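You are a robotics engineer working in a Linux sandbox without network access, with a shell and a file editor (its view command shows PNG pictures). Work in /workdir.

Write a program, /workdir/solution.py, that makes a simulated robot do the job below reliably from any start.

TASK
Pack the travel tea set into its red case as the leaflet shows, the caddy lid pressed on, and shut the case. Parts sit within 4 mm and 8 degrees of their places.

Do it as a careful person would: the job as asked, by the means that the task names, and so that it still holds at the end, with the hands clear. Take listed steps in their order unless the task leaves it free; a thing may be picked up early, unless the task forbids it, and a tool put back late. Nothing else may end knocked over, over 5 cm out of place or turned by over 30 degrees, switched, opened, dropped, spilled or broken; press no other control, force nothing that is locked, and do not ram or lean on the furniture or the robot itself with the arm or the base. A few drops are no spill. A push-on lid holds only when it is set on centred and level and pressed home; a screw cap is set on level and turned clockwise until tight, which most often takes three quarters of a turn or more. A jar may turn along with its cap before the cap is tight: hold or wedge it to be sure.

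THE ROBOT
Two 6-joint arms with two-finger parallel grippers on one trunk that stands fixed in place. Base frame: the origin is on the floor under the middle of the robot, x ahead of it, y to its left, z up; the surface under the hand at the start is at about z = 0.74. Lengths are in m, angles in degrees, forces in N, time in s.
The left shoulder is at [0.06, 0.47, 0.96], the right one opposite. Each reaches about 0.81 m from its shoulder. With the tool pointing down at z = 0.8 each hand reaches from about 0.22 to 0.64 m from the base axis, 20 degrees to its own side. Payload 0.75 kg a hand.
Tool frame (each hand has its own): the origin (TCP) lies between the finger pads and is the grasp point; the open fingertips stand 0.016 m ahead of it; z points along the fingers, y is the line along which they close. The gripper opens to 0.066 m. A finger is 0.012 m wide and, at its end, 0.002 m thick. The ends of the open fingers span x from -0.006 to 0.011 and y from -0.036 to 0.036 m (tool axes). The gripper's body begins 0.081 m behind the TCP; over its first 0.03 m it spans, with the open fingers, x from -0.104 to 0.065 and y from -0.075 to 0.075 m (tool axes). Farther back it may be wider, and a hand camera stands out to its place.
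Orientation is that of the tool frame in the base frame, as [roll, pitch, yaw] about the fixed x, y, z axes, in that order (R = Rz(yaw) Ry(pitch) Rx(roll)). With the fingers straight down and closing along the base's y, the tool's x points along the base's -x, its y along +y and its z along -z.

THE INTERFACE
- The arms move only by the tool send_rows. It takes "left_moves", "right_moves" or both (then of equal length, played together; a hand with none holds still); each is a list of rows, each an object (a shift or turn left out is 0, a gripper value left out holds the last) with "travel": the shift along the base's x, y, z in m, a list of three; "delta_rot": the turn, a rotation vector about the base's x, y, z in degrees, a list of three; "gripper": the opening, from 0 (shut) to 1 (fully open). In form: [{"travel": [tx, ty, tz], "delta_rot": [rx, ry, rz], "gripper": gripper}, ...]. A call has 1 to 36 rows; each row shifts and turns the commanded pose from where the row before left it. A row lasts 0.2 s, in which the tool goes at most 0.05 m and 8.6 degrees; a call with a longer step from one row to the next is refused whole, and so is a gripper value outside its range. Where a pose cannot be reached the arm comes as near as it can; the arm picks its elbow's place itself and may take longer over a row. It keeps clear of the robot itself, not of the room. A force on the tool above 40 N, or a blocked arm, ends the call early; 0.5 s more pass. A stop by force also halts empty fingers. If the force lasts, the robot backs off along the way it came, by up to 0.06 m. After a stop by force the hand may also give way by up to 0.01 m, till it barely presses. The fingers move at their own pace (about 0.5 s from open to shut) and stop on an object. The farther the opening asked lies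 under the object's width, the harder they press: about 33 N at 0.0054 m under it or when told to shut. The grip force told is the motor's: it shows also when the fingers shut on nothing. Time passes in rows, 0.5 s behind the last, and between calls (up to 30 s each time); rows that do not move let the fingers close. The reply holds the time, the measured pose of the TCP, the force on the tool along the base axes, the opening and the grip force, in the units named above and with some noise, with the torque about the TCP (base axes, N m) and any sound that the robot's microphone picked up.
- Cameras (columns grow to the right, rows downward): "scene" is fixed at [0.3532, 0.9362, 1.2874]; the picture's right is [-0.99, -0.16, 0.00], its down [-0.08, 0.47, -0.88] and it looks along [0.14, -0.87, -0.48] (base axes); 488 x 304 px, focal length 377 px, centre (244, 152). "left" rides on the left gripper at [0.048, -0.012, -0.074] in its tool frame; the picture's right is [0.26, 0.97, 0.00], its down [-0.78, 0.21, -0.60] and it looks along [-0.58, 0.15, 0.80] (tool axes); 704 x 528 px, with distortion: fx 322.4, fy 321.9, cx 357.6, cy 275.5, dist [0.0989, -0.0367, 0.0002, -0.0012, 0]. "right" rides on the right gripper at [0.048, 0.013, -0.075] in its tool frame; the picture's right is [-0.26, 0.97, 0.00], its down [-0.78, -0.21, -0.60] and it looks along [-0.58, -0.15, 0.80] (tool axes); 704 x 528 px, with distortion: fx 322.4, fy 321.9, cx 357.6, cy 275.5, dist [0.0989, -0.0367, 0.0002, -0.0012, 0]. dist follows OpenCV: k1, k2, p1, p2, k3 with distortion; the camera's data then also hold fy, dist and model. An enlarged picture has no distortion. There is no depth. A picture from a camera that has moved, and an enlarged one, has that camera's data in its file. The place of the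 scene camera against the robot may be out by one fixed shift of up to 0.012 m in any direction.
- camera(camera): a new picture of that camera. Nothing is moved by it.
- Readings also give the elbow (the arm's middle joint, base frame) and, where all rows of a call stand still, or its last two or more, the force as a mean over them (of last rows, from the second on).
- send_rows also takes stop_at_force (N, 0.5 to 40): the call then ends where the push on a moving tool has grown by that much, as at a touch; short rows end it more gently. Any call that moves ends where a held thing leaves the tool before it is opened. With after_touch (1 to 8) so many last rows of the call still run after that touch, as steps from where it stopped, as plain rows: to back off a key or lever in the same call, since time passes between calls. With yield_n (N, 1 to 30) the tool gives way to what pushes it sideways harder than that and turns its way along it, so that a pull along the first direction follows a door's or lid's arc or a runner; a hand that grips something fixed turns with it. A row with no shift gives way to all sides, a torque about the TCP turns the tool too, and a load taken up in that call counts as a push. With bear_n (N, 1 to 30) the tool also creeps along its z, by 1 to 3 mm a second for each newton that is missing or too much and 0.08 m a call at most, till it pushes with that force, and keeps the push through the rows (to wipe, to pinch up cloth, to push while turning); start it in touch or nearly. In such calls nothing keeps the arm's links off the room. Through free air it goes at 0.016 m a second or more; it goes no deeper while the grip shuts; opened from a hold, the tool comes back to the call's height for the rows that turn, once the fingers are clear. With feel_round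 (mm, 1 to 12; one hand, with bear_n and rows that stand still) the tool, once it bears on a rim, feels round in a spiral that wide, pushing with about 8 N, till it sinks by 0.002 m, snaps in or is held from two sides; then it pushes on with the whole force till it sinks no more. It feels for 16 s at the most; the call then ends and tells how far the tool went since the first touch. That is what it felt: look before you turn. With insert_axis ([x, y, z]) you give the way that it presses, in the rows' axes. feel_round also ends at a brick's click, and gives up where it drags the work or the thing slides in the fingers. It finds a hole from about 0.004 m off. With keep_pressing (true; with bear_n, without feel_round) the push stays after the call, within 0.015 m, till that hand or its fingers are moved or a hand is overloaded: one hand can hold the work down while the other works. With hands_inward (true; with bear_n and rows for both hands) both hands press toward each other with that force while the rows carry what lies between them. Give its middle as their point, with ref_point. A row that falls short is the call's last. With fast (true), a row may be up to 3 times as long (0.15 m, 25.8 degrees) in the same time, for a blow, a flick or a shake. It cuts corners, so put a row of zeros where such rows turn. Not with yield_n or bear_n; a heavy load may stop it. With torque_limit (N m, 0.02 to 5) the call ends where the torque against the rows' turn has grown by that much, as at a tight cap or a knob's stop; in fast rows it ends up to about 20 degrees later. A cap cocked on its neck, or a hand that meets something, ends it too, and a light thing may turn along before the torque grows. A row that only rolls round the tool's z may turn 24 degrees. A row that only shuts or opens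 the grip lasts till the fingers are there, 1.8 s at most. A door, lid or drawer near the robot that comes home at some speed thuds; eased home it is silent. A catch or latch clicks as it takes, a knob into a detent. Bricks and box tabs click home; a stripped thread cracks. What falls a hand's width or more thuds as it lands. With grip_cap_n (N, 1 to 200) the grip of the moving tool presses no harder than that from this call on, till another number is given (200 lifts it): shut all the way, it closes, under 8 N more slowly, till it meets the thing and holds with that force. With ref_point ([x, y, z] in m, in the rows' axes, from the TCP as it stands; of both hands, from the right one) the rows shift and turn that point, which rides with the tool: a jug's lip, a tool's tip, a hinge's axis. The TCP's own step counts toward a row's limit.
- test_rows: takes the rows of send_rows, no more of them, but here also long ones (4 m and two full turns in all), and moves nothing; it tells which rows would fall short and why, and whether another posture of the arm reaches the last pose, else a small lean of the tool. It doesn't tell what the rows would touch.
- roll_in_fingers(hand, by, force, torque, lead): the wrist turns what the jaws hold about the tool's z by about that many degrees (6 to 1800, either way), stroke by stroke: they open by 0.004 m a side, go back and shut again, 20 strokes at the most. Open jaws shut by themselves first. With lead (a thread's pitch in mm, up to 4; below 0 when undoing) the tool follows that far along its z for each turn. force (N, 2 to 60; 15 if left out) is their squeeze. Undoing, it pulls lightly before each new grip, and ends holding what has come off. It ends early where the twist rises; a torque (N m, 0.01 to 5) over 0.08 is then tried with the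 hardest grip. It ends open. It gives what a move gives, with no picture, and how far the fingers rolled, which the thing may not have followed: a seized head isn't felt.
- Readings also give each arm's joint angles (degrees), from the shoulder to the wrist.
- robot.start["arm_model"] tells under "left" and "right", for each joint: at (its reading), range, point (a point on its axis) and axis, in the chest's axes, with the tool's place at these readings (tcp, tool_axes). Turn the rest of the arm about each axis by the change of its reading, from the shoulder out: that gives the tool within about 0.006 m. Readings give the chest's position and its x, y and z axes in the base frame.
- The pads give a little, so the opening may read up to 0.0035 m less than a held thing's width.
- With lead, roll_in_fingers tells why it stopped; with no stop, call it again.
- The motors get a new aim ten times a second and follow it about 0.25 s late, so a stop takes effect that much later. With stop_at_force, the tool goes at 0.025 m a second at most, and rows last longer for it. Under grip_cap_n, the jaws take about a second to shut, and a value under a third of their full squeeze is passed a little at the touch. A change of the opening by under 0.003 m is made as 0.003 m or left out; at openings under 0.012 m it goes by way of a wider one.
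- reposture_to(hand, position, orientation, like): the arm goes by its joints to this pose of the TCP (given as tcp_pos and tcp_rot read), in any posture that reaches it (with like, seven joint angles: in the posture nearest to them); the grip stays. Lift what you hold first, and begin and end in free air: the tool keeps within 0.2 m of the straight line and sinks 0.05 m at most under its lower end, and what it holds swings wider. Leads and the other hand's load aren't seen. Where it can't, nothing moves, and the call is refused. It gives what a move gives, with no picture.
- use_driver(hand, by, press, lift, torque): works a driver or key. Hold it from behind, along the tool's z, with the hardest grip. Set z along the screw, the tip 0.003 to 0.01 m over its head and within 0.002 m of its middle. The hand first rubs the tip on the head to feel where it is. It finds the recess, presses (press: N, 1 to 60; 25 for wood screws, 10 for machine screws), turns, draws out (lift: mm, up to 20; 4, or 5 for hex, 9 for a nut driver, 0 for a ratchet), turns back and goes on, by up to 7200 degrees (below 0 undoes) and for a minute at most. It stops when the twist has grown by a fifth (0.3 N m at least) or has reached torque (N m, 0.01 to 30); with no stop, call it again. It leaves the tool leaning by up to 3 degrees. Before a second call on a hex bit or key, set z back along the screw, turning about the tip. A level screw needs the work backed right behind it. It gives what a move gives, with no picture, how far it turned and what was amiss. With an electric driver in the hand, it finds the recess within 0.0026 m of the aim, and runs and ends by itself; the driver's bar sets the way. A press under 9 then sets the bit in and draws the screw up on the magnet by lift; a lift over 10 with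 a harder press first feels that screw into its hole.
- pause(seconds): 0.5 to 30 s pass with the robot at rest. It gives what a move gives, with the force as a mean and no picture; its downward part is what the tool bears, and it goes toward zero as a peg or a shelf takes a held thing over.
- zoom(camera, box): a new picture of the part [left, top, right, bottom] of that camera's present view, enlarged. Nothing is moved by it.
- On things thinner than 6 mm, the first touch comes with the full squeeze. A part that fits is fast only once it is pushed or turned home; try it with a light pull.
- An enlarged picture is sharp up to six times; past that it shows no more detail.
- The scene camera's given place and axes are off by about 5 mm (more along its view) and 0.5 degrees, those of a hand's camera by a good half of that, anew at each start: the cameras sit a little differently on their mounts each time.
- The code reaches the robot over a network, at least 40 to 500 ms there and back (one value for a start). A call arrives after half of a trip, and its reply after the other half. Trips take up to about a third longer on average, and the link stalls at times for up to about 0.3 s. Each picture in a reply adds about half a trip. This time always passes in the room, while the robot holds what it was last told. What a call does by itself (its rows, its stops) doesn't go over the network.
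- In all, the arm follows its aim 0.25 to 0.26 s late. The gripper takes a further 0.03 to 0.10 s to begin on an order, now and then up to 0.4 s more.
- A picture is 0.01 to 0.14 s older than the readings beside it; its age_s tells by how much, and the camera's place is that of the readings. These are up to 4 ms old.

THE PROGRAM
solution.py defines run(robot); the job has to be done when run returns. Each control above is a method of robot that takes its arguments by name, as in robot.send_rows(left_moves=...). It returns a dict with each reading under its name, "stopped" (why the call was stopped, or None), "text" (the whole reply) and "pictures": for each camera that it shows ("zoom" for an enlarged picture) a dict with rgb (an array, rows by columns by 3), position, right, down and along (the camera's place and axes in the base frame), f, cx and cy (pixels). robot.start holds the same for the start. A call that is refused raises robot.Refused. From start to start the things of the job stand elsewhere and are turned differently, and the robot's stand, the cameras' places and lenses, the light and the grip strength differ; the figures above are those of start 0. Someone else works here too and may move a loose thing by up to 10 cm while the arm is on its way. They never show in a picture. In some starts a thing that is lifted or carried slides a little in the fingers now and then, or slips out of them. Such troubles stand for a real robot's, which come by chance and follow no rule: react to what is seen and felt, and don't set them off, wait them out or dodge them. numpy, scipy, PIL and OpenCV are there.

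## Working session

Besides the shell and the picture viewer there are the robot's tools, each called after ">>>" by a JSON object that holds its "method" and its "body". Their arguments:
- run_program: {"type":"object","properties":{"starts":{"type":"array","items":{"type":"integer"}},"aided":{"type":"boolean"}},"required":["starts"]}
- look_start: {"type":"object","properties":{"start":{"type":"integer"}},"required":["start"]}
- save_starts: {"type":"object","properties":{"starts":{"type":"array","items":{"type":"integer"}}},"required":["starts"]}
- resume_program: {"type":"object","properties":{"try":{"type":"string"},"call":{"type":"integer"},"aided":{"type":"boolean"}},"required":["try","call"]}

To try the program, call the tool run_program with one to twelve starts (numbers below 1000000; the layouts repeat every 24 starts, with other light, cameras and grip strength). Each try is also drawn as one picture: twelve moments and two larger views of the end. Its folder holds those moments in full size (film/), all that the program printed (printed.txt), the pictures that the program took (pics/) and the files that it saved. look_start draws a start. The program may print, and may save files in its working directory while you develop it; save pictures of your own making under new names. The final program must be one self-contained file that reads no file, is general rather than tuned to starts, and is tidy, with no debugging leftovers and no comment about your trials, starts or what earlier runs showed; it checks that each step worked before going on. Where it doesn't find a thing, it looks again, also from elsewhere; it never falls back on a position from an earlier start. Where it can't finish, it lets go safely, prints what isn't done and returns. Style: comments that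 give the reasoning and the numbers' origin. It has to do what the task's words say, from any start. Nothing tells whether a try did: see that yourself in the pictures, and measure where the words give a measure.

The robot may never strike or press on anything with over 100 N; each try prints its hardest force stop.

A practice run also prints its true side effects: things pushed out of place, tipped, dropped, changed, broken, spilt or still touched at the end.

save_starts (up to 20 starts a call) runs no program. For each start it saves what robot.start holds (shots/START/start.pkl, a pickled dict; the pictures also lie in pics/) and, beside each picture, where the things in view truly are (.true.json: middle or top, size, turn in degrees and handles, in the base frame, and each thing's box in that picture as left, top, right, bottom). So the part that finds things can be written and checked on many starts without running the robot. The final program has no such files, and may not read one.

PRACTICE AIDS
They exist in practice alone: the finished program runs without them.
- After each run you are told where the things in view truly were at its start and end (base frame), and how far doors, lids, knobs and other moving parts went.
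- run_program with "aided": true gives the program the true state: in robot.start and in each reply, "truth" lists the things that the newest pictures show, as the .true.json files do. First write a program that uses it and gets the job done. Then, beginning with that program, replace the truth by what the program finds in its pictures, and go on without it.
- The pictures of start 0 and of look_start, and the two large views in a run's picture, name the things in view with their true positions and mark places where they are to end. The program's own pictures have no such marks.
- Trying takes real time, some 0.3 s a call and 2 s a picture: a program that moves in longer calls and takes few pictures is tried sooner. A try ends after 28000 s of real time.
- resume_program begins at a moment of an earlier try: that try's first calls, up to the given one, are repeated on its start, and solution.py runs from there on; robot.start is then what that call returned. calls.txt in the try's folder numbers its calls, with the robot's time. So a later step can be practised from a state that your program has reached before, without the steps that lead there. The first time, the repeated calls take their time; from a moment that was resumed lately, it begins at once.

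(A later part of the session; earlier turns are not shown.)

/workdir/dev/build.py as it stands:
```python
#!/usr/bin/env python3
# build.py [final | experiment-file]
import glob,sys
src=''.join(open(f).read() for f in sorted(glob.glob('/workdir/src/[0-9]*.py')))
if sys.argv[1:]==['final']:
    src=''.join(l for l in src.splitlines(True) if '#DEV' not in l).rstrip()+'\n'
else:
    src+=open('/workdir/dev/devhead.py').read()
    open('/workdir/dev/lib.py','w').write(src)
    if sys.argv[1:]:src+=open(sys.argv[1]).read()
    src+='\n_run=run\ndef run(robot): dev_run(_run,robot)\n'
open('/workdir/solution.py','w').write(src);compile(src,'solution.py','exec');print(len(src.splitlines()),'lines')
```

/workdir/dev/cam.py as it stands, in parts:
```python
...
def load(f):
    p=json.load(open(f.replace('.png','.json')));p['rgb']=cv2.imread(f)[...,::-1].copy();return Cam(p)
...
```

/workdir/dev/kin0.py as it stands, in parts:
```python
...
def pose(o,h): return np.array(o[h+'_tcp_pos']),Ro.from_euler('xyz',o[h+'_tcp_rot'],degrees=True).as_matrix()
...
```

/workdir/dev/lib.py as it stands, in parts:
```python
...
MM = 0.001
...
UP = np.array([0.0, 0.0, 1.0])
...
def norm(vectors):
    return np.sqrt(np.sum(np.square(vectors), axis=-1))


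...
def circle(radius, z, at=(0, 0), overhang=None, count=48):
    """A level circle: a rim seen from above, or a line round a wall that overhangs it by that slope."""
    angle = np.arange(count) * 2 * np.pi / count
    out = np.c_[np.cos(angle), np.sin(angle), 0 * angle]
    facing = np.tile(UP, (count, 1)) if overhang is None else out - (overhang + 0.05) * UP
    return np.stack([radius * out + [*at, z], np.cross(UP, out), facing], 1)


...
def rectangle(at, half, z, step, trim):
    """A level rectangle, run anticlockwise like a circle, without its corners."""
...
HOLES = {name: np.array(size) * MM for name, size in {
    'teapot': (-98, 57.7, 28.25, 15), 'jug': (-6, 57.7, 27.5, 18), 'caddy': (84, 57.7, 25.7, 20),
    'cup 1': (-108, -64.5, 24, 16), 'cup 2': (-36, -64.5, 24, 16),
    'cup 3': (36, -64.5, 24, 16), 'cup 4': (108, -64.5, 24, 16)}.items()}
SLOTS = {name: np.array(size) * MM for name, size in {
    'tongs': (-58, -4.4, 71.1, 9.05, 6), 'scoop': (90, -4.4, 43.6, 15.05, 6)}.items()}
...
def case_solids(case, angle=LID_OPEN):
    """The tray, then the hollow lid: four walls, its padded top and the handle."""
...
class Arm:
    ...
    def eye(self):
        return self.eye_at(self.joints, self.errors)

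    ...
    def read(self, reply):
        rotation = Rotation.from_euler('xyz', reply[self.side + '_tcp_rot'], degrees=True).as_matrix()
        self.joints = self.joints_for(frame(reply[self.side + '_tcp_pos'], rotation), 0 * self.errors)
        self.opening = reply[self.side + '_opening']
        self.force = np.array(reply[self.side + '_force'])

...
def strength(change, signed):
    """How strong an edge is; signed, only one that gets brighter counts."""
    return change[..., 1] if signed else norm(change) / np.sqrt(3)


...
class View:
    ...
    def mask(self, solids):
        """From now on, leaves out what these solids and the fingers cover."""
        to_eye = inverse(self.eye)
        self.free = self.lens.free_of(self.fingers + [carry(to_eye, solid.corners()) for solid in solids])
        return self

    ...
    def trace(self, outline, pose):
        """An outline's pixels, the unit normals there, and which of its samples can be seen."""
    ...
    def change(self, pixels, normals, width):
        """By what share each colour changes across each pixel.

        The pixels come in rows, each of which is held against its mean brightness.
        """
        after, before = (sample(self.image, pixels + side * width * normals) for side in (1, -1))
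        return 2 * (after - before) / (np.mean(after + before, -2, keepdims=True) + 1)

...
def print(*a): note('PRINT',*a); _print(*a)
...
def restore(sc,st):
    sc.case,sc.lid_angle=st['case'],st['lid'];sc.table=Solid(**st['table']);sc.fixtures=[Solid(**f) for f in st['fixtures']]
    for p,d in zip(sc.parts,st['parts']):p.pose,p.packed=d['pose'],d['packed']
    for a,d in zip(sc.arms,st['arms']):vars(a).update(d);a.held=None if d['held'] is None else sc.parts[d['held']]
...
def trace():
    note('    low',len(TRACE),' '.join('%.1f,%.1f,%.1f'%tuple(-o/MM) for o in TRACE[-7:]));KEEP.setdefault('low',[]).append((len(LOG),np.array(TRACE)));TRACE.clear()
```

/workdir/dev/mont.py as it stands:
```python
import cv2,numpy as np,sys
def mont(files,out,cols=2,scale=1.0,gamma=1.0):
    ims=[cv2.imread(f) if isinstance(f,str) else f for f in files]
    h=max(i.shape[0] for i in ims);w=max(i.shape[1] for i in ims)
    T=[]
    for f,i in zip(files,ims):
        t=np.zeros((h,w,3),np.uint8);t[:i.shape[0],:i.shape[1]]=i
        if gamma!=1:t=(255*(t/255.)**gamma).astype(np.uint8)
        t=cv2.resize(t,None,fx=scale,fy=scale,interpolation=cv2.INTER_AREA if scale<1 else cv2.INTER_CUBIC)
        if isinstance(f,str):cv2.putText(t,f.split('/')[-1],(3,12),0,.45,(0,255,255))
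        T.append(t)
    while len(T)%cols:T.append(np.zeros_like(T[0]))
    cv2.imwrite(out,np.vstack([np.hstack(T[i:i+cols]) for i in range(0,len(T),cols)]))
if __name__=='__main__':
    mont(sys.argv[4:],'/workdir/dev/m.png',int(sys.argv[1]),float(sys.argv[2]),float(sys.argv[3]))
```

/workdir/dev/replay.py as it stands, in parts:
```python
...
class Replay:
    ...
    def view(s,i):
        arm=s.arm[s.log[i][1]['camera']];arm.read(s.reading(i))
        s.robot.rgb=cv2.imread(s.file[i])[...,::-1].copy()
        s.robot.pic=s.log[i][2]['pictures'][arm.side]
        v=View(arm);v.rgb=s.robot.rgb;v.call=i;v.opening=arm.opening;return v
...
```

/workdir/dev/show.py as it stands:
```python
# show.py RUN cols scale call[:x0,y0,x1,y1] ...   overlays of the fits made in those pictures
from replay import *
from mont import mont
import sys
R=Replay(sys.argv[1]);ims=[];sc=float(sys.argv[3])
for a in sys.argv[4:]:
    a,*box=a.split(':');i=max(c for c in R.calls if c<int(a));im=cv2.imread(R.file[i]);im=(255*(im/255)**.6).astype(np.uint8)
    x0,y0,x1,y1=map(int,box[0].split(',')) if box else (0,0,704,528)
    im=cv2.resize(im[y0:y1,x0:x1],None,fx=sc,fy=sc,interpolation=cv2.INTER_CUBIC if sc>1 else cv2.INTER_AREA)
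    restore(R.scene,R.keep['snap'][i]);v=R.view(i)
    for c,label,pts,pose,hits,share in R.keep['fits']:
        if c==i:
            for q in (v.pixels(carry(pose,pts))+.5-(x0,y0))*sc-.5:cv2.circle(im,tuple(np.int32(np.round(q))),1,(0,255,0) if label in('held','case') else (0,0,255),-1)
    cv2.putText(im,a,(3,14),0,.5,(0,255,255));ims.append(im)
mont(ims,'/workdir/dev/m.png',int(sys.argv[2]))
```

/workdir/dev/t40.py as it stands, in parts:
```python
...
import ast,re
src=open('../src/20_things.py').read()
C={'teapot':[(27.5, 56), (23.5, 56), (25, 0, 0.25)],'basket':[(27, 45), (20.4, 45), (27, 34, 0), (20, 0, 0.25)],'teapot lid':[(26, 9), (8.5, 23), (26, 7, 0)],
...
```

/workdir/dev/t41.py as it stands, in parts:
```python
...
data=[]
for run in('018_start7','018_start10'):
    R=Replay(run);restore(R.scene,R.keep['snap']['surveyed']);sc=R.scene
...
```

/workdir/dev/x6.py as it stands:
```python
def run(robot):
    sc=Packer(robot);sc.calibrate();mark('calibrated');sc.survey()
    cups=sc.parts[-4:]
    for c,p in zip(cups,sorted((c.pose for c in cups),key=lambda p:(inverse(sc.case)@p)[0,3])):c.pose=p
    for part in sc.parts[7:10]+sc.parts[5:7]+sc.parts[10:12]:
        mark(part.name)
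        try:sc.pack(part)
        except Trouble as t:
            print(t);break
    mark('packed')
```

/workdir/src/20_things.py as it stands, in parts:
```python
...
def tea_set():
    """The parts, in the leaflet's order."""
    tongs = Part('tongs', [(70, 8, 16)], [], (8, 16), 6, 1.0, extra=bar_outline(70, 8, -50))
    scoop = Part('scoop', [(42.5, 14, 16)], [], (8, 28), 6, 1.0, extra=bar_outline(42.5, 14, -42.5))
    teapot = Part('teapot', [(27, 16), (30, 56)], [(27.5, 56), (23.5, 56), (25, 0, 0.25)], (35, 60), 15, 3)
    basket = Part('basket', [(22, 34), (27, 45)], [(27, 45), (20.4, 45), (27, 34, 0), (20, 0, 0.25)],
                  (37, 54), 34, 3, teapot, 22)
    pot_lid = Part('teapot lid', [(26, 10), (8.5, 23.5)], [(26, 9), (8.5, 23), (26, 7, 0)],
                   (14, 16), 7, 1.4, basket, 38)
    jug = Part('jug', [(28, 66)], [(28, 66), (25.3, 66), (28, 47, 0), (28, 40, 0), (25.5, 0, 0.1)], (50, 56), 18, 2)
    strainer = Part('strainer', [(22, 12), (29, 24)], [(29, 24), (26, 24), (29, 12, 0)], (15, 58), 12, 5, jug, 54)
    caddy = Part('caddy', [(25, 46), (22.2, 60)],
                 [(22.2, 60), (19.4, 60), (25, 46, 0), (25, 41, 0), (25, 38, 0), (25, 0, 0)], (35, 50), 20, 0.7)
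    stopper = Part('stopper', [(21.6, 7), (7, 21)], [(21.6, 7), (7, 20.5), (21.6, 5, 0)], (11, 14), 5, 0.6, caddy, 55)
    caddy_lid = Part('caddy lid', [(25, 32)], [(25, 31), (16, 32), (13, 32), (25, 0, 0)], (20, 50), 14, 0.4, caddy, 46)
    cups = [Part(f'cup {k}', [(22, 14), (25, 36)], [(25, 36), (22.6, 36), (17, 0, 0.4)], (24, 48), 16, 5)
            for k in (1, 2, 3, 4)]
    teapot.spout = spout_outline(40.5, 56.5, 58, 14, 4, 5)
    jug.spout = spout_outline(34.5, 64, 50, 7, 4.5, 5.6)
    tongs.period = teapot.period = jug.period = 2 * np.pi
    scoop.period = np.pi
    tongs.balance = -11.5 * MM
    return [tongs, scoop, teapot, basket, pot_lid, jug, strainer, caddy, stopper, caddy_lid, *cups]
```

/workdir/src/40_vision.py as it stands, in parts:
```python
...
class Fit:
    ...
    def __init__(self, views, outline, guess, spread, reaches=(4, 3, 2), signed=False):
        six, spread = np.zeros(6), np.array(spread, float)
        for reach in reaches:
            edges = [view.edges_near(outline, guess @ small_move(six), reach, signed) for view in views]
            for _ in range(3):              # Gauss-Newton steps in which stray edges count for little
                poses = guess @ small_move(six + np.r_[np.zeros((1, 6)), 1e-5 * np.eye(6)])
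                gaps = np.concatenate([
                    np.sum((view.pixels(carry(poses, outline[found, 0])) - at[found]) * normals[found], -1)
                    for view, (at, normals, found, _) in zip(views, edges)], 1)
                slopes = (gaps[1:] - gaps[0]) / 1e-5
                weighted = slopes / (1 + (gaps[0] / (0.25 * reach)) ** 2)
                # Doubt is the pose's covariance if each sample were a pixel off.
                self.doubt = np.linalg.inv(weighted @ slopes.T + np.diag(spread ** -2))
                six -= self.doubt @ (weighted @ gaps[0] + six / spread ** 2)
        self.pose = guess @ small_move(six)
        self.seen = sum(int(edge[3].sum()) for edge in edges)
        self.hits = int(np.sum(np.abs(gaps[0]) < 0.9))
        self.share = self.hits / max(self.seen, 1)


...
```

View /workdir/dev/m.png

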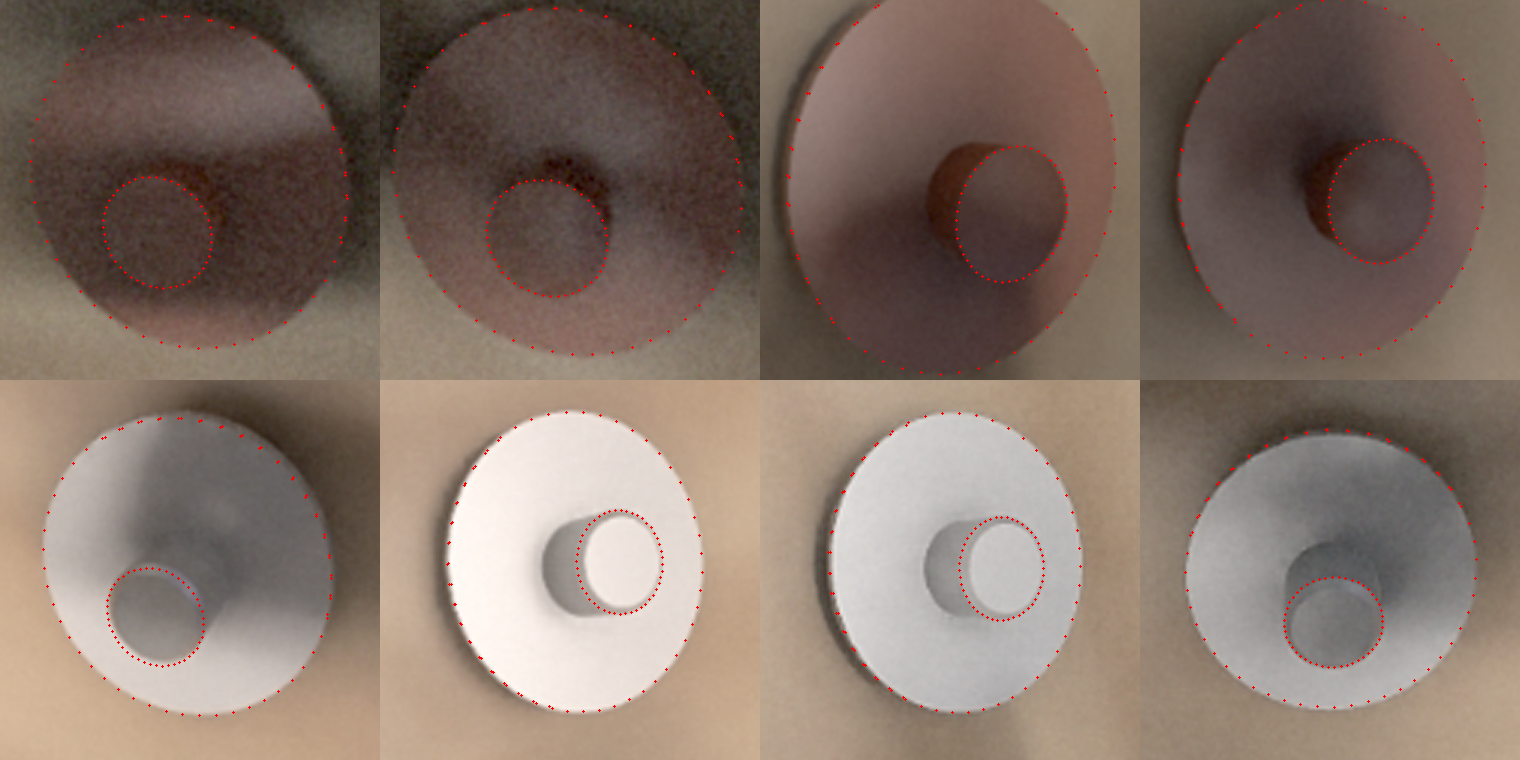

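```bash
cd /workdir && python3 - <<'E'
import re
p='src/20_things.py';s=open(p).read()
for a,b in [("[(27.5, 56), (23.5, 56), (25, 0, 0.25)]","[(27.1, 56), (23.5, 56), (25.3, 0, 0.25)]"),
("(27, 34, 0), (20, 0, 0.25)","(26.5, 34, 0), (20, 0, 0.25)"),
("[(26, 9), (8.5, 23), (26, 7, 0)]","[(26, 9), (8.5, 22.5), (25.8, 7.5, 0)]"),
("[(28, 66), (25.3, 66), (28, 47, 0), (28, 40, 0), (25.5, 0, 0.1)]","[(28, 66), (25, 66), (28.1, 46, 0), (28.1, 40, 0), (25, 0, 0.1)]"),
("(29, 12, 0)]","(28.8, 12.5, 0)]"),
("[(25, 46), (22.2, 60)]","[(25, 46), (21.5, 60)]"),
("[(22.2, 60), (19.4, 60), (25, 46, 0), (25, 41, 0), (25, 38, 0), (25, 0, 0)]","[(21.5, 60), (19.4, 60), (25, 46, 0), (25.2, 41.3, 0), (25.2, 39, 0), (25, 0, 0)]"),
("[(21.6, 7), (7, 21)], [(21.6, 7), (7, 20.5), (21.6, 5, 0)], (11, 14)","[(21.5, 9), (7, 21)], [(21.5, 9), (6, 21), (7, 9, 0), (21.4, 7.5, 0)],\n                   (13, 14)"),
("[(25, 31), (16, 32), (13, 32), (25, 0, 0)]","[(25.2, 30.7), (16, 32), (13, 32), (25.2, 0, 0)]")]:
    assert a in s,a; s=s.replace(a,b)
open(p,'w').write(s)
p='src/40_vision.py';s=open(p).read()
s=s.replace("""        self.hits = int(np.sum(np.abs(gaps[0]) < 0.9))
""","""        # An edge bears the outline out if it lies within a pixel of it, or 0.4 mm from close by.
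        nearest = min(norm(view.eye[:3, 3] - self.pose[:3, 3]) for view in views)
        self.hits = int(np.sum(np.abs(gaps[0]) < max(0.9, 0.4 * MM * views[0].lens.focal[0] / nearest)))
""")
open(p,'w').write(s)
E
grep -rn "stopper" start0/pics/000_scene*.json shots/0/*.json shots/0/pics/*true.json 2>/dev/null | head -3 | cut -c1-300; python3 - <<'E'
import json,glob
f=glob.glob('/workdir/shots/0/**/*scene*.true.json',recursive=True)[0]
d=json.load(open(f))
for t in (d if isinstance(d,list) else d.get('things',d)): print(str(t)[:420])
E
```

```text
shots/0/pics/000_left.true.json:1:{"time_s": 0.0, "things": [{"name": "tea case", "centre": [0.438, -0.104, 0.756], "size": [0.316, 0.226, 0.032], "yaw": -96.0, "tilt": 0, "foot_top_z": [0.74, 0.772], "box": [-20, -3, 191, 218]}, {"name": "clay teapot", "centre": [0.518, -0.385, 0.769], "size": [0.0
shots/0/pics/000_right.true.json:1:{"time_s": 0.0, "things": [{"name": "tea case", "centre": [0.438, -0.104, 0.756], "size": [0.316, 0.226, 0.032], "yaw": -96.0, "tilt": 0, "foot_top_z": [0.74, 0.772], "box": [158, 28, 574, 288]}, {"name": "clay teapot", "centre": [0.518, -0.385, 0.769], "size": [0.
shots/0/pics/000_scene.true.json:1:{"time_s": 0.0, "things": [{"name": "tea case", "centre": [0.438, -0.104, 0.756], "size": [0.316, 0.226, 0.032], "yaw": -96.0, "tilt": 0, "foot_top_z": [0.74, 0.772], "box": [220, 117, 312, 180]}, {"name": "clay teapot", "centre": [0.518, -0.385, 0.769], "size": [0
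{'name': 'tea case', 'centre': [0.438, -0.104, 0.756], 'size': [0.316, 0.226, 0.032], 'yaw': -96.0, 'tilt': 0, 'foot_top_z': [0.74, 0.772], 'box': [220, 117, 312, 180]}
{'name': 'clay teapot', 'centre': [0.518, -0.385, 0.769], 'size': [0.06, 0.074, 0.059], 'yaw': 83.0, 'tilt': 0, 'foot_top_z': [0.74, 0.799], 'box': [247, 96, 266, 116]}
{'name': 'infuser basket', 'centre': [0.633, 0.264, 0.762], 'size': [0.054, 0.054, 0.045], 'yaw': -30.0, 'tilt': 0, 'foot_top_z': [0.74, 0.785], 'box': [156, 193, 181, 221]}
{'name': 'porcelain jug', 'centre': [0.423, 0.277, 0.774], 'size': [0.056, 0.066, 0.067], 'yaw': -10.0, 'tilt': 0, 'foot_top_z': [0.74, 0.807], 'box': [246, 198, 273, 238]}
{'name': 'brass strainer', 'centre': [0.537, -0.533, 0.752], 'size': [0.058, 0.058, 0.024], 'yaw': -65.0, 'tilt': 0, 'foot_top_z': [0.74, 0.764], 'box': [249, 92, 263, 98]}
{'name': 'small tea caddy', 'centre': [0.355, 0.192, 0.77], 'size': [0.05, 0.05, 0.06], 'yaw': 179.0, 'tilt': 0, 'foot_top_z': [0.74, 0.8], 'box': [282, 183, 304, 215]}
{'name': 'caddy stopper', 'centre': [0.554, 0.441, 0.75], 'size': [0.043, 0.043, 0.021], 'yaw': -139.0, 'tilt': 0, 'foot_top_z': [0.74, 0.761], 'box': [167, 266, 190, 286]}
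{'name': 'small tea cup', 'centre': [0.529, 0.155, 0.758], 'size': [0.05, 0.05, 0.036], 'yaw': -111.0, 'tilt': 0, 'foot_top_z': [0.74, 0.776], 'box': [213, 176, 233, 197]}
{'name': 'small tea cup', 'centre': [0.538, 0.291, 0.758], 'size': [0.05, 0.05, 0.036], 'yaw': -4.0, 'tilt': 0, 'foot_top_z': [0.74, 0.776], 'box': [195, 208, 218, 233]}
{'name': 'small tea cup', 'centre': [0.403, -0.448, 0.758], 'size': [0.05, 0.05, 0.036], 'yaw': 43.0, 'tilt': 0, 'foot_top_z': [0.74, 0.776], 'box': [281, 98, 294, 111]}
{'name': 'small tea cup', 'centre': [0.362, -0.351, 0.758], 'size': [0.05, 0.05, 0.036], 'yaw': 74.0, 'tilt': 0, 'foot_top_z': [0.74, 0.776], 'box': [291, 108, 305, 121]}
{'name': 'bamboo tongs', 'centre': [0.412, 0.387, 0.748], 'size': [0.14, 0.016, 0.016], 'yaw': -5.0, 'tilt': 0, 'foot_top_z': [0.74, 0.756], 'box': [223, 251, 295, 275]}
{'name': 'bamboo scoop', 'centre': [0.639, -0.421, 0.748], 'size': [0.085, 0.028, 0.016], 'yaw': 52.0, 'tilt': 0, 'foot_top_z': [0.74, 0.756]}
{'name': 'caddy lid', 'centre': [0.336, -0.537, 0.756], 'size': [0.05, 0.05, 0.032], 'yaw': 107.0, 'tilt': 0, 'foot_top_z': [0.74, 0.772], 'box': [299, 92, 312, 104]}
{'name': 'tea case lid', 'centre': [0.631, -0.123, 0.874], 'handles': [[0.631, -0.123, 1.014]], 'moves': 'turns', 'axis': [0.1, 1.0, 0.0], 'pivot': [0.552, -0.115, 0.772], 'now': 102.0, 'shut_open': [0.0, 102.0], 'box': [171, 52, 246, 159]}
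```

```bash
cd /workdir && python3 dev/build.py dev/x6.py
```

```text
1641 lines
```

>>> {"method": "run_program", "body": {"starts": [4,1], "aided": true}}

```text
start 4: the program ran to its end; ended at 219 s after 78 calls; force stops 0; side effects: none; picture: runs/019_start4/film.png
truly, at the start (base frame, m): tea case middle [0.41, -0.06, 0.756], turned -90.0 degrees; clay teapot middle [0.435, -0.472, 0.769], turned -164.0 degrees; infuser basket middle [0.527, 0.176, 0.762], turned 121.0 degrees; teapot lid middle [0.581, -0.265, 0.752], turned 152.0 degrees; porcelain jug middle [0.263, 0.16, 0.774], turned 84.0 degrees; brass strainer middle [0.341, -0.269, 0.752], turned 79.0 degrees; small tea caddy middle [0.346, 0.151, 0.77], turned 91.0 degrees; caddy stopper middle [0.44, 0.141, 0.75], turned 148.0 degrees; small tea cup middle [0.315, 0.362, 0.758], turned -157.0 degrees; small tea cup middle [0.36, 0.246, 0.758], turned 20.0 degrees; small tea cup middle [0.423, -0.309, 0.758], turned -15.0 degrees; small tea cup middle [0.325, -0.462, 0.758], turned 95.0 degrees; bamboo tongs middle [0.448, 0.31, 0.748], turned -102.0 degrees; bamboo scoop middle [0.552, -0.426, 0.748], turned 40.0 degrees; caddy lid middle [0.292, -0.383, 0.756], turned -122.0 degrees; tea case lid middle [0.603, -0.06, 0.874], turned to 102.0 degrees (shut 0.0, open 102.0)
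truly, at the end (base frame, m): tea case middle [0.41, -0.06, 0.756], turned -90.0 degrees; infuser basket middle [0.527, 0.176, 0.762], turned 121.0 degrees; porcelain jug middle [0.263, 0.16, 0.774], turned 84.0 degrees; small tea caddy middle [0.346, 0.151, 0.77], turned 91.0 degrees; caddy stopper middle [0.44, 0.141, 0.75], turned 148.0 degrees; small tea cup middle [0.315, 0.362, 0.758], turned -157.0 degrees; small tea cup middle [0.36, 0.246, 0.758], turned 20.0 degrees; bamboo tongs middle [0.448, 0.31, 0.748], turned -102.0 degrees; bamboo scoop middle [0.552, -0.426, 0.748], turned 40.0 degrees; tea case lid middle [0.603, -0.06, 0.874], turned to 102.0 degrees (shut 0.0, open 102.0); leaflet middle [0.737, 0.307, 0.873], turned -91.0 degrees
truly, parts that move: tea case lid turns from 0 (shut) to 102 (open) degrees: 102 at the start, 102 to 102 on the way, 102 at the end
the caddy is not where it was

start 1: the program ran to its end; ended at 501 s after 298 calls; force stops 0; side effects: tea jug is still touched; picture: runs/019_start1/film.png
truly, at the start (base frame, m): tea case middle [0.489, -0.226, 0.756], turned -86.0 degrees; clay teapot middle [0.329, -0.45, 0.769], turned -64.0 degrees; infuser basket middle [0.62, -0.006, 0.762], turned 65.0 degrees; porcelain jug middle [0.483, 0.105, 0.774], turned 81.0 degrees; brass strainer middle [0.463, -0.445, 0.752], turned -99.0 degrees; small tea caddy middle [0.451, 0.212, 0.77], turned -26.0 degrees; caddy stopper middle [0.632, 0.122, 0.75], turned -132.0 degrees; small tea cup middle [0.524, 0.012, 0.758], turned 169.0 degrees; small tea cup middle [0.341, 0.219, 0.758], turned 120.0 degrees; small tea cup middle [0.687, -0.476, 0.758], turned 120.0 degrees; small tea cup middle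 [0.498, -0.636, 0.758], turned -1.0 degrees; bamboo tongs middle [0.566, 0.241, 0.748], turned -103.0 degrees; bamboo scoop middle [0.593, -0.458, 0.748], turned -134.0 degrees; caddy lid middle [0.364, -0.585, 0.756], turned 14.0 degrees; tea case lid middle [0.682, -0.213, 0.874], turned to 102.0 degrees (shut 0.0, open 102.0)
truly, at the end (base frame, m): tea case middle [0.489, -0.226, 0.756], turned -86.0 degrees; clay teapot middle [0.329, -0.45, 0.769], turned -64.0 degrees; infuser basket middle [0.62, -0.006, 0.762], turned 65.0 degrees; porcelain jug middle [0.399, 0.0, 0.791], turned 48.0 degrees; brass strainer middle [0.463, -0.445, 0.752], turned -99.0 degrees; small tea caddy middle [0.552, -0.306, 0.784], turned -76.0 degrees; small tea cup middle [0.524, 0.012, 0.758], turned 169.0 degrees; small tea cup middle [0.341, 0.219, 0.758], turned 120.0 degrees; small tea cup middle [0.498, -0.636, 0.758], turned -1.0 degrees; bamboo tongs middle [0.566, 0.241, 0.748], turned -103.0 degrees; bamboo scoop middle [0.593, -0.458, 0.748], turned -134.0 degrees; caddy lid middle [0.552, -0.306, 0.819], turned 84.0 degrees; tea case lid middle [0.682, -0.213, 0.874], turned to 102.0 degrees (shut 0.0, open 102.0); yellow t-shirt middle [0.567, 0.704, 0.766], its own corners (two of the hem, then the upper outer ends) [[0.585, 0.696, 0.741], [0.551, 0.755, 0.741], [0.529, 0.791, 0.745], [0.633, 0.631, 0.741]], the middle of its top edge [0.567, 0.819, 0.741], 24% lying open
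truly, parts that move: tea case lid turns from 0 (shut) to 102 (open) degrees: 102 at the start, 102 to 102 on the way, 102 at the end
the jug cannot be set down as it is held
```

```bash
cd /workdir && for s in 4 1; do echo == $s; grep -v "find\|taken" runs/019_start$s/notes.txt | cut -c1-170; done
```

```text
== 4
[23] adjust 11 rms=0.79 case=[418.07,-61.4,-90.24]
[47] adjust 22 rms=0.84 case=[413.63,-59.05,-89.61]
[47] ===== calibrated t 124.70 
[75] leaflet 2.62 652.00 314.00 -90.00 0.76 [643.1,311.86,744.48] -90.82 
[75] ===== caddy t 179.60 
[75] plan caddy right cost=1.85 direct=1.85 grip=[0.,35.,0.] via=None
[78]   see caddy 66/176 [-0.5,0.3,0.7,-0.1,0.,1.2] 
[78] PRINT the caddy is not where it was 
[78] ===== packed t 218.30 
[78] real 187.97 cpu 35.65 
== 1
[24] adjust 11 rms=0.82 case=[486.9,-226.54,-86.35]
[48] adjust 22 rms=0.85 case=[488.89,-229.59,-86.79]
[48] ===== calibrated t 103.80 
[76] leaflet 1.89 760.00 146.00 -96.00 0.86 [743.9,152.06,745.84] -95.09 
[76] ===== caddy t 153.40 
[76] plan caddy left cost=2.59 direct=inf grip=[0.,10.,0.] via=[0.4,0.01]
[78]   see caddy 117/167 [0.4,-0.4,-0.9,-0.,-0.,-0.] 
[86]     low 8 0.0,-0.8,31.6 2.0,-2.1,25.6 2.7,-2.3,20.2 1.7,-1.7,13.7 0.4,-0.6,6.2 0.5,-0.8,1.8 0.2,0.3,-0.9 
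[88]   see caddy 103/164 [-0.2,0.,0.2,-0.,-0.1,0.] 
[89] opening 48.30 width 50.00 
[91]   see held 91/148 [-0.5,-0.6,0.4,-0.4,0.6,0.1] 
[93]   see held 93/147 [-0.,-0.1,-0.,-0.,0.3,0.] 
[99]     low 6 0.6,0.6,10.2 1.0,-0.4,10.8 3.7,-3.9,10.6 3.1,-2.7,5.3 2.7,-2.6,2.8 1.5,-1.1,-0.5 
[102]     low 4 1.5,-1.1,4.5 1.1,-0.3,3.2 1.7,-0.9,2.8 2.1,-1.6,2.5 
[102] aside [2.15,-1.63,-0.48] 
[107]   see caddy 103/168 [-1.3,1.,-0.4,-0.,-0.,-0.] 
[107] plan caddy right cost=0.01 direct=0.01 grip=[0.,10.,0.] via=None
[110]   see caddy 112/161 [0.4,0.7,-0.1,0.,-0.,0.] 
[119]     low 9 1.9,-0.1,27.4 2.1,0.8,24.3 1.0,0.0,17.9 0.5,0.5,10.4 -0.2,0.4,3.7 -0.1,0.4,0.4 -0.5,0.4,-1.1 
[121]   see caddy 106/153 [0.2,-0.,0.1,0.1,-0.,-0.] 
[122] opening 49.00 width 50.00 
[124]   see held 96/139 [-0.5,0.2,-0.,0.4,0.3,-0.1] 
[126]   see held 102/139 [0.1,0.1,-0.2,-0.2,-0.3,0.] 
[126]   see case 42/42 [-0.2,-0.1,0.1,0.,0.,0.] 
[134]     low 8 1.7,0.9,9.4 0.5,0.4,7.4 0.2,0.3,5.3 0.1,0.4,4.0 0.7,0.3,3.4 1.1,0.6,2.4 0.7,0.7,0.1 
[138]     low 5 0.7,0.7,5.6 0.8,0.4,3.6 0.0,0.3,1.9 0.0,0.1,1.2 -0.1,-0.1,-0.5 
[142]     low 5 -0.1,-0.1,17.5 0.0,0.1,12.8 0.1,0.1,7.4 0.7,0.2,5.2 1.0,0.4,4.9 
[147]   see case 42/42 [0.1,0.1,0.1,-0.,0.,0.2] 
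[147]   see caddy 107/150 [0.6,1.3,3.,1.2,-0.5,40.] 
[147] ===== stopper t 278.80 
[147] plan stopper left cost=3.60 direct=inf grip=[0.,30.,0.] via=[0.42,-0.01]
[149]   see stopper 107/140 [0.4,0.2,-1.3,0.,-0.,1.6] 
[152] settle 2 [0.33,-0.04,-0.33] 
[158]     low 7 0.3,-0.0,15.7 0.2,0.1,15.7 0.7,-0.6,10.5 0.4,-0.3,2.6 0.5,-0.4,0.9 1.5,-0.7,1.2 1.2,-0.5,0.0 
[160]   see stopper 94/122 [-0.,-0.,0.1,0.,0.,0.1] 
[161] opening 12.80 width 14.00 
[163]   see held 70/94 [0.3,-0.7,-0.5,0.1,0.5,-0.1] 
[166]   see held 68/95 [0.,-0.1,-0.1,0.1,0.1,-0.1] 
[172]     low 6 1.3,-0.6,9.8 2.0,-0.9,10.1 2.7,-2.3,9.3 2.7,-2.0,5.3 1.3,-0.5,1.7 0.6,0.1,-0.7 
[175]     low 4 0.6,0.1,4.3 0.1,0.2,3.2 0.4,-0.2,3.1 0.6,-0.4,2.9 
[175] aside [0.58,-0.39,-0.06] 
[180]   see stopper 108/140 [0.1,0.6,-0.4,-0.,-0.,0.2] 
[180] plan stopper right cost=0.01 direct=0.01 grip=[0.,10.,0.] via=None
[183]   see stopper 107/129 [0.8,0.8,-0.2,-0.,0.,-0.1] 
[188]     low 5 0.3,-0.6,15.5 1.9,1.5,15.7 2.2,1.7,12.0 1.2,0.3,5.1 0.7,-0.3,-0.0 
[190]   see stopper 90/117 [-0.6,-0.,0.1,-0.,0.,-0.] 
[191] opening 12.80 width 14.00 
[193]   see held 58/62 [0.2,0.3,-1.3,0.3,-8.3,-0.] 
[195]   see held 51/62 [0.2,0.3,-1.3,0.4,-0.5,-0.] 
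[195]   see case 35/37 [0.2,-0.2,-0.1,-0.,0.,-0.1] 
[195]   see caddy 49/66 [0.6,0.,4.,0.8,-0.5,40.] 
[203]     low 8 1.0,0.2,9.1 2.0,0.5,8.0 0.9,0.3,5.4 0.8,0.2,3.0 0.0,-0.1,1.0 0.2,-0.1,0.8 -0.1,-0.2,-0.4 
[209]     low 7 -0.1,-0.2,5.1 0.2,-0.2,4.7 0.3,-0.1,3.8 0.1,-0.1,2.8 0.5,0.1,2.0 0.8,0.4,0.5 1.1,0.4,0.2 
[211]     low 3 1.1,0.4,3.2 0.8,-0.0,2.2 0.9,-0.1,2.0 
[216]   see case 56/56 [-0.1,0.3,-0.4,-0.,0.,-0.1] 
[216]   see stopper 98/126 [0.8,-1.1,0.9,-5.,1.6,60.] 
[216] ===== caddy lid t 381.60 
[216] plan caddy lid right cost=0.43 direct=0.43 grip=[0.,-0.,0.] via=None
[218]   see caddy lid 150/157 [0.7,0.4,-0.4,0.,-0.,0.] 
[223]     low 5 0.6,-0.4,20.9 2.7,-1.4,17.3 2.8,-1.4,11.2 1.5,-0.8,4.7 0.6,-0.3,0.4 
[225]   see caddy lid 151/153 [-0.,0.1,0.2,0.,-0.,-0.] 
[226] opening 48.70 width 50.00 
[228]   see held 145/145 [0.5,0.4,0.3,-0.,0.4,-0.] 
[230]   see held 145/145 [0.,0.,-0.1,-0.,0.1,0.] 
[230]   see case 44/44 [-0.1,-0.2,0.,-0.,-0.,0.] 
[230]   see caddy 25/31 [1.1,0.4,3.,1.,-0.8,40.] 
[237]     low 7 0.2,-1.4,8.3 0.1,-1.4,8.4 1.9,-0.3,8.6 1.8,0.4,5.6 1.1,0.4,2.6 0.3,0.1,0.6 -0.2,-0.1,-0.6 
[243]     low 7 -0.2,-0.1,4.9 0.1,0.0,4.7 -0.4,0.1,3.0 -0.2,0.1,2.8 0.2,0.4,2.5 0.7,0.4,1.1 0.2,0.2,-0.5 
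[246]     low 4 0.2,0.2,11.5 -0.3,0.2,6.6 0.3,0.5,4.5 1.1,0.8,4.2 
[251]   see case 73/73 [-0.1,0.2,0.,-0.,-0.,-0.] 
[251]   see caddy lid 142/144 [-0.1,0.5,3.7,0.5,0.7,120.] 
[251] ===== jug t 428.30 
[251] plan jug left cost=2.79 direct=inf grip=[-125.,10.,0.] via=[0.4,0.]
[253]   see jug 160/177 [-0.,-0.7,-0.8,-0.1,0.1,0.7] 
[260]     low 7 2.2,1.9,23.5 3.7,-0.0,24.0 4.2,-1.2,21.2 2.5,-1.3,14.6 1.4,-0.6,7.5 0.6,0.6,1.9 0.1,-0.3,-0.5 
[262]   see jug 138/149 [0.2,0.2,-0.1,-0.,0.,-0.3] 
[263] opening 54.50 width 56.00 
[265]   see held 120/128 [0.7,-0.7,-0.1,-0.,0.1,-0.1] 
[268]   see held 124/128 [-0.,0.,0.1,-0.,0.,-0.] 
[274]     low 6 0.0,-1.5,10.7 1.9,-3.2,10.6 2.0,-2.8,7.0 0.6,-0.7,1.8 1.0,-1.1,1.6 0.3,-0.6,-0.6 
[277]     low 4 0.3,-0.6,4.4 0.2,-0.5,3.3 0.4,-0.5,3.2 0.6,-1.3,2.8 
[277] aside [0.56,-1.34,-0.19] 
[282]   see jug 164/180 [0.3,-0.2,-0.2,-0.1,0.,-0.2] 
[282] plan jug right cost=0.30 direct=0.30 grip=[5.,10.,-0.] via=None
[285]   see jug 143/172 [0.8,-0.,-0.1,0.,-0.,0.1] 
[293]     low 8 1.5,-0.2,23.4 2.1,1.8,22.3 1.4,1.5,16.0 9.3,-2.4,13.7 9.4,-2.0,9.7 6.5,0.5,4.5 -1.1,-0.5,-8.4 
[295]   see jug 132/145 [-0.7,4.1,0.,0.,-0.,14.2] 
[296] opening 62.80 width 56.00 
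[298]   see held 58/162 [-8.8,1.2,3.7,0.,16.7,0.1] 
[298] PRINT the jug cannot be set down as it is held 
[298] ===== packed t 500.20 
[298] real 477.30 cpu 58.65 
```

View /workdir/runs/019_start1/film.png

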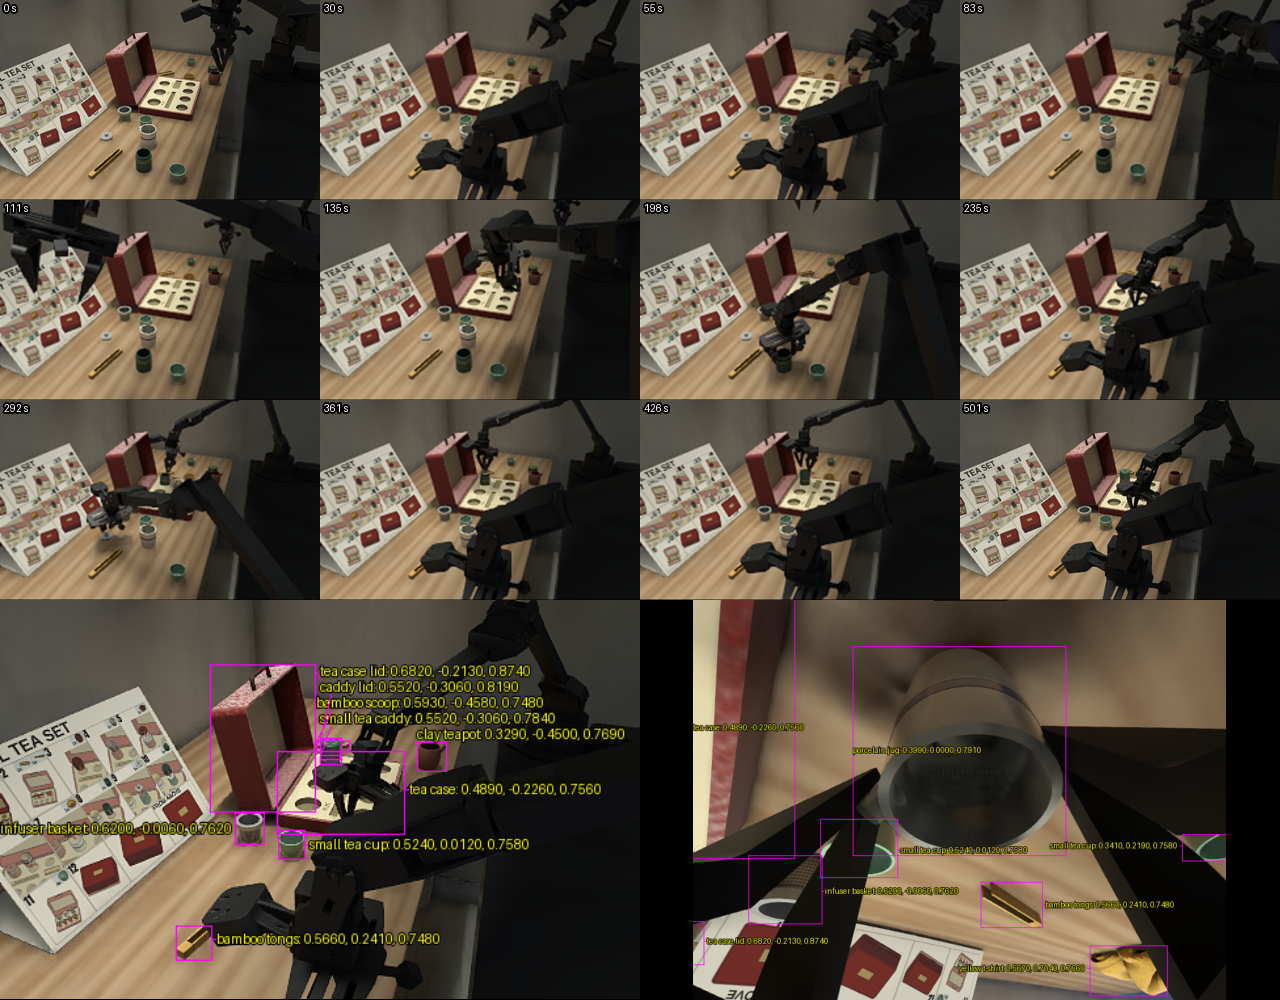

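```bash
cd /workdir/dev && python3 show.py 019_start1 3 1.0 147:100,0,600,400 193:100,0,600,400 195:100,0,600,400 216:100,0,600,400 230:100,0,600,400 251:100,0,600,400 && python3 - <<'E'
from replay import *
R=Replay('019_start1')
for c in (146,215,229,250):
    for t in R.log[c][2].get('truth',[]):
        if 'caddy' in t['name']:print(c,{k:v for k,v in t.items() if k not in('box',)})
for c in list(range(134,143))+list(range(240,247)):print(c,R.log[c][2].get('right_force'))
E
```

```text
146 {'name': 'small tea caddy', 'centre': [0.552, -0.306, 0.784], 'size': [0.05, 0.05, 0.06], 'yaw': -77.0, 'tilt': 0, 'foot_top_z': [0.754, 0.814]}
146 {'name': 'caddy stopper', 'centre': [0.632, 0.122, 0.75], 'size': [0.043, 0.043, 0.021], 'yaw': -132.0, 'tilt': 0, 'foot_top_z': [0.74, 0.761]}
146 {'name': 'caddy lid', 'centre': [0.364, -0.585, 0.756], 'size': [0.05, 0.05, 0.032], 'yaw': 14.0, 'tilt': 0, 'foot_top_z': [0.74, 0.772]}
215 {'name': 'small tea caddy', 'centre': [0.552, -0.306, 0.784], 'size': [0.05, 0.05, 0.06], 'yaw': -76.0, 'tilt': 0, 'foot_top_z': [0.754, 0.814]}
215 {'name': 'caddy stopper', 'centre': [0.552, -0.306, 0.819], 'size': [0.043, 0.043, 0.021], 'yaw': -116.0, 'tilt': 4, 'foot_top_z': [0.807, 0.831]}
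215 {'name': 'caddy lid', 'centre': [0.364, -0.585, 0.756], 'size': [0.05, 0.05, 0.032], 'yaw': 14.0, 'tilt': 0, 'foot_top_z': [0.74, 0.772]}
229 {'name': 'small tea caddy', 'centre': [0.552, -0.306, 0.784], 'size': [0.05, 0.05, 0.06], 'yaw': -76.0, 'tilt': 0, 'foot_top_z': [0.754, 0.814]}
229 {'name': 'caddy stopper', 'centre': [0.552, -0.306, 0.819], 'size': [0.043, 0.043, 0.021], 'yaw': -116.0, 'tilt': 4, 'foot_top_z': [0.807, 0.831]}
229 {'name': 'caddy lid', 'centre': [0.552, -0.307, 0.854], 'size': [0.05, 0.05, 0.032], 'yaw': 87.0, 'tilt': 1, 'foot_top_z': [0.837, 0.87]}
250 {'name': 'small tea caddy', 'centre': [0.552, -0.306, 0.784], 'size': [0.05, 0.05, 0.06], 'yaw': -76.0, 'tilt': 0, 'foot_top_z': [0.754, 0.814]}
250 {'name': 'caddy stopper', 'centre': [0.553, -0.306, 0.819], 'size': [0.043, 0.043, 0.021], 'yaw': -115.0, 'tilt': 4, 'foot_top_z': [0.807, 0.831]}
250 {'name': 'caddy lid', 'centre': [0.552, -0.306, 0.819], 'size': [0.05, 0.05, 0.032], 'yaw': 84.0, 'tilt': 0, 'foot_top_z': [0.803, 0.835]}
134 [0.8, 1.4, 3.8]
135 [1.3, 0.7, 4.0]
136 [1.4, -0.4, 4.0]
137 [2.3, 0.6, 4.1]
138 [1.5, 0.3, 3.8]
139 [1.8, 0.4, 4.3]
140 [3.2, 1.9, 7.3]
141 [-7.9, -2.4, 11.0]
142 [6.2, 1.7, -2.3]
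240 [-1.7, -0.8, 3.6]
241 [1.2, -0.8, 3.9]
242 [2.7, 0.6, 3.9]
243 [2.7, 0.1, 4.6]
244 [-0.3, 0.5, 8.4]
245 [1.1, -0.1, 12.8]
246 [-1.6, -1.2, 0.3]
```

View /workdir/dev/m.png

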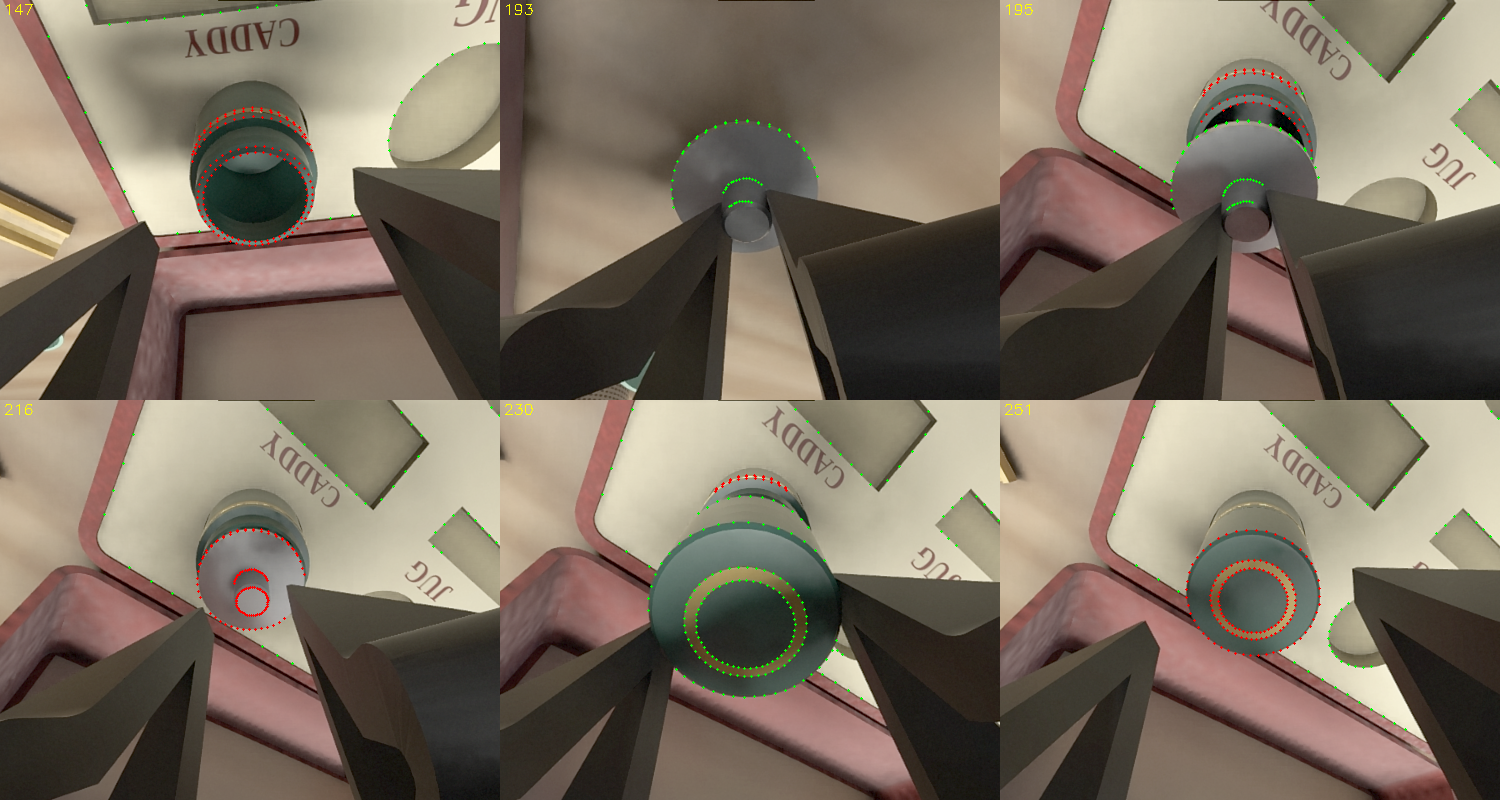

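```bash
cd /workdir/dev && cat lag.py && cat > t42.py <<'E'
from replay import *
for run in ('018_start7','018_start10','019_start1'):
    R=Replay(run);restore(R.scene,R.keep['snap']['calibrated']);sc=R.scene
    vs=[R.view(c).mask(case_solids(sc.case)[1:]) for c in R.calls if c<R.keep['marks']['calibrated']]
    zs=np.arange(2.5,26,.5)
    for name,h in {**HOLES,**SLOTS}.items():
        tot=np.zeros(len(zs));n=np.zeros(len(zs))
        for v in vs:
            for k,z in enumerate(zs):
                o=circle(h[2],-z*MM,h[:2]) if len(h)==4 else rectangle(h[:2],h[2:4],-z*MM,.005,.005)
                out=np.cross(o[:,1],UP);o[:,2]=-out-0.3*UP
                px,nr,seen=v.trace(o,sc.case);s=strength(v.change(px[:,None],nr[:,None],1.),False)[:,0];tot[k]+=np.sum(seen*s/(s+.1));n[k]+=seen.sum()
        t=tot/n;print(name,zs[t.argmax()],round(t.max(),2),end=' | ')
    print()
E
python3 t42.py; grep -h "see \(teapot\|tongs\|scoop\|basket\)" ../runs/013_start4/notes.txt | tail -12
```

```text
from replay import *
import sys
def history(R):
    cmd={s:frame(np.add(R.start[s+'_tcp_pos'],(0,0,.009)),DOWN) for s in R.arm};out=[]
    for i,(n,k,o) in enumerate(R.log):
        for s,arm in R.arm.items():
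            if n=='send_rows' and s+'_moves' in k:
                a0=arm.joints_for(cmd[s],0*arm.errors)
                for r in k[s+'_moves']:
                    cmd[s]=frame(cmd[s][:3,3]+r['travel'],Rotation.from_rotvec(r['delta_rot'],degrees=True).as_matrix()@cmd[s][:3,:3])
                arm.read(R.reading(i-1));q0=arm.joints;arm.read(o)
                if o['stopped']:cmd[s]=arm.links(arm.joints,0*arm.errors)[1]
                out.append((i+1,s,len(k[s+'_moves']),a0,arm.joints_for(cmd[s],0*arm.errors),q0,arm.joints,arm.force,o['clock']))
    return out
if __name__=='__main__':
    f=lambda v:' '.join(f'{x:5.2f}' for x in v[:5]/DEG)
    for i,s,n,a0,a,q0,q,F,t in history(Replay(sys.argv[1])):
        if int(sys.argv[2])<=i<=int(sys.argv[3]):lib._print(i,s[0],f'{n:2d} da',f(a-a0),'| dq',f(q-q0),'| lag',f(a-q),'| Fz',F[2])
[113]   see scoop 96/96 [0.2,-0.1,1.1,0.,-0.,0.] 
[116]   see scoop 89/96 [-0.1,0.1,-0.4,0.,-0.,0.] 
[155]   see scoop 83/96 [2.,-1.5,-0.3,0.2,0.9,-0.] 
[157]   see teapot 83/145 [-0.4,0.2,0.3,-0.,-0.,2.] 
[162]   see teapot 87/152 [-0.1,-0.5,0.1,-0.1,-0.1,0.4] 
[202]   see teapot 94/144 [-0.3,0.6,0.4,-0.5,0.3,0.6] 
[205]   see basket 93/114 [-0.7,0.5,0.3,-0.,-0.,0.] 
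[212]   see basket 92/120 [0.6,0.2,-0.,-0.,-0.,-0.] 
[217]   see teapot 52/98 [-0.3,0.4,-0.7,-0.4,0.5,-0.1] 
[235]   see basket 88/112 [1.,0.3,-0.2,0.5,-1.3,70.] 
[238]   see teapot lid 69/115 [-0.7,0.3,-0.,0.,-0.,0.] 
[242]   see teapot lid 70/101 [0.7,0.5,-1.5,-0.,0.,-0.] Traceback (most recent call last):
  File "/workdir/dev/t42.py", line 13, in <module>
    t=tot/n;print(name,zs[t.argmax()],round(t.max(),2),end=' | ')
            ~~~~~^^^^^^^^^^^^^^^^^^^^^^^^^^^^^^^^^^^^^^^^^^^^^^^^
TypeError: print() got an unexpected keyword argument 'end'
```

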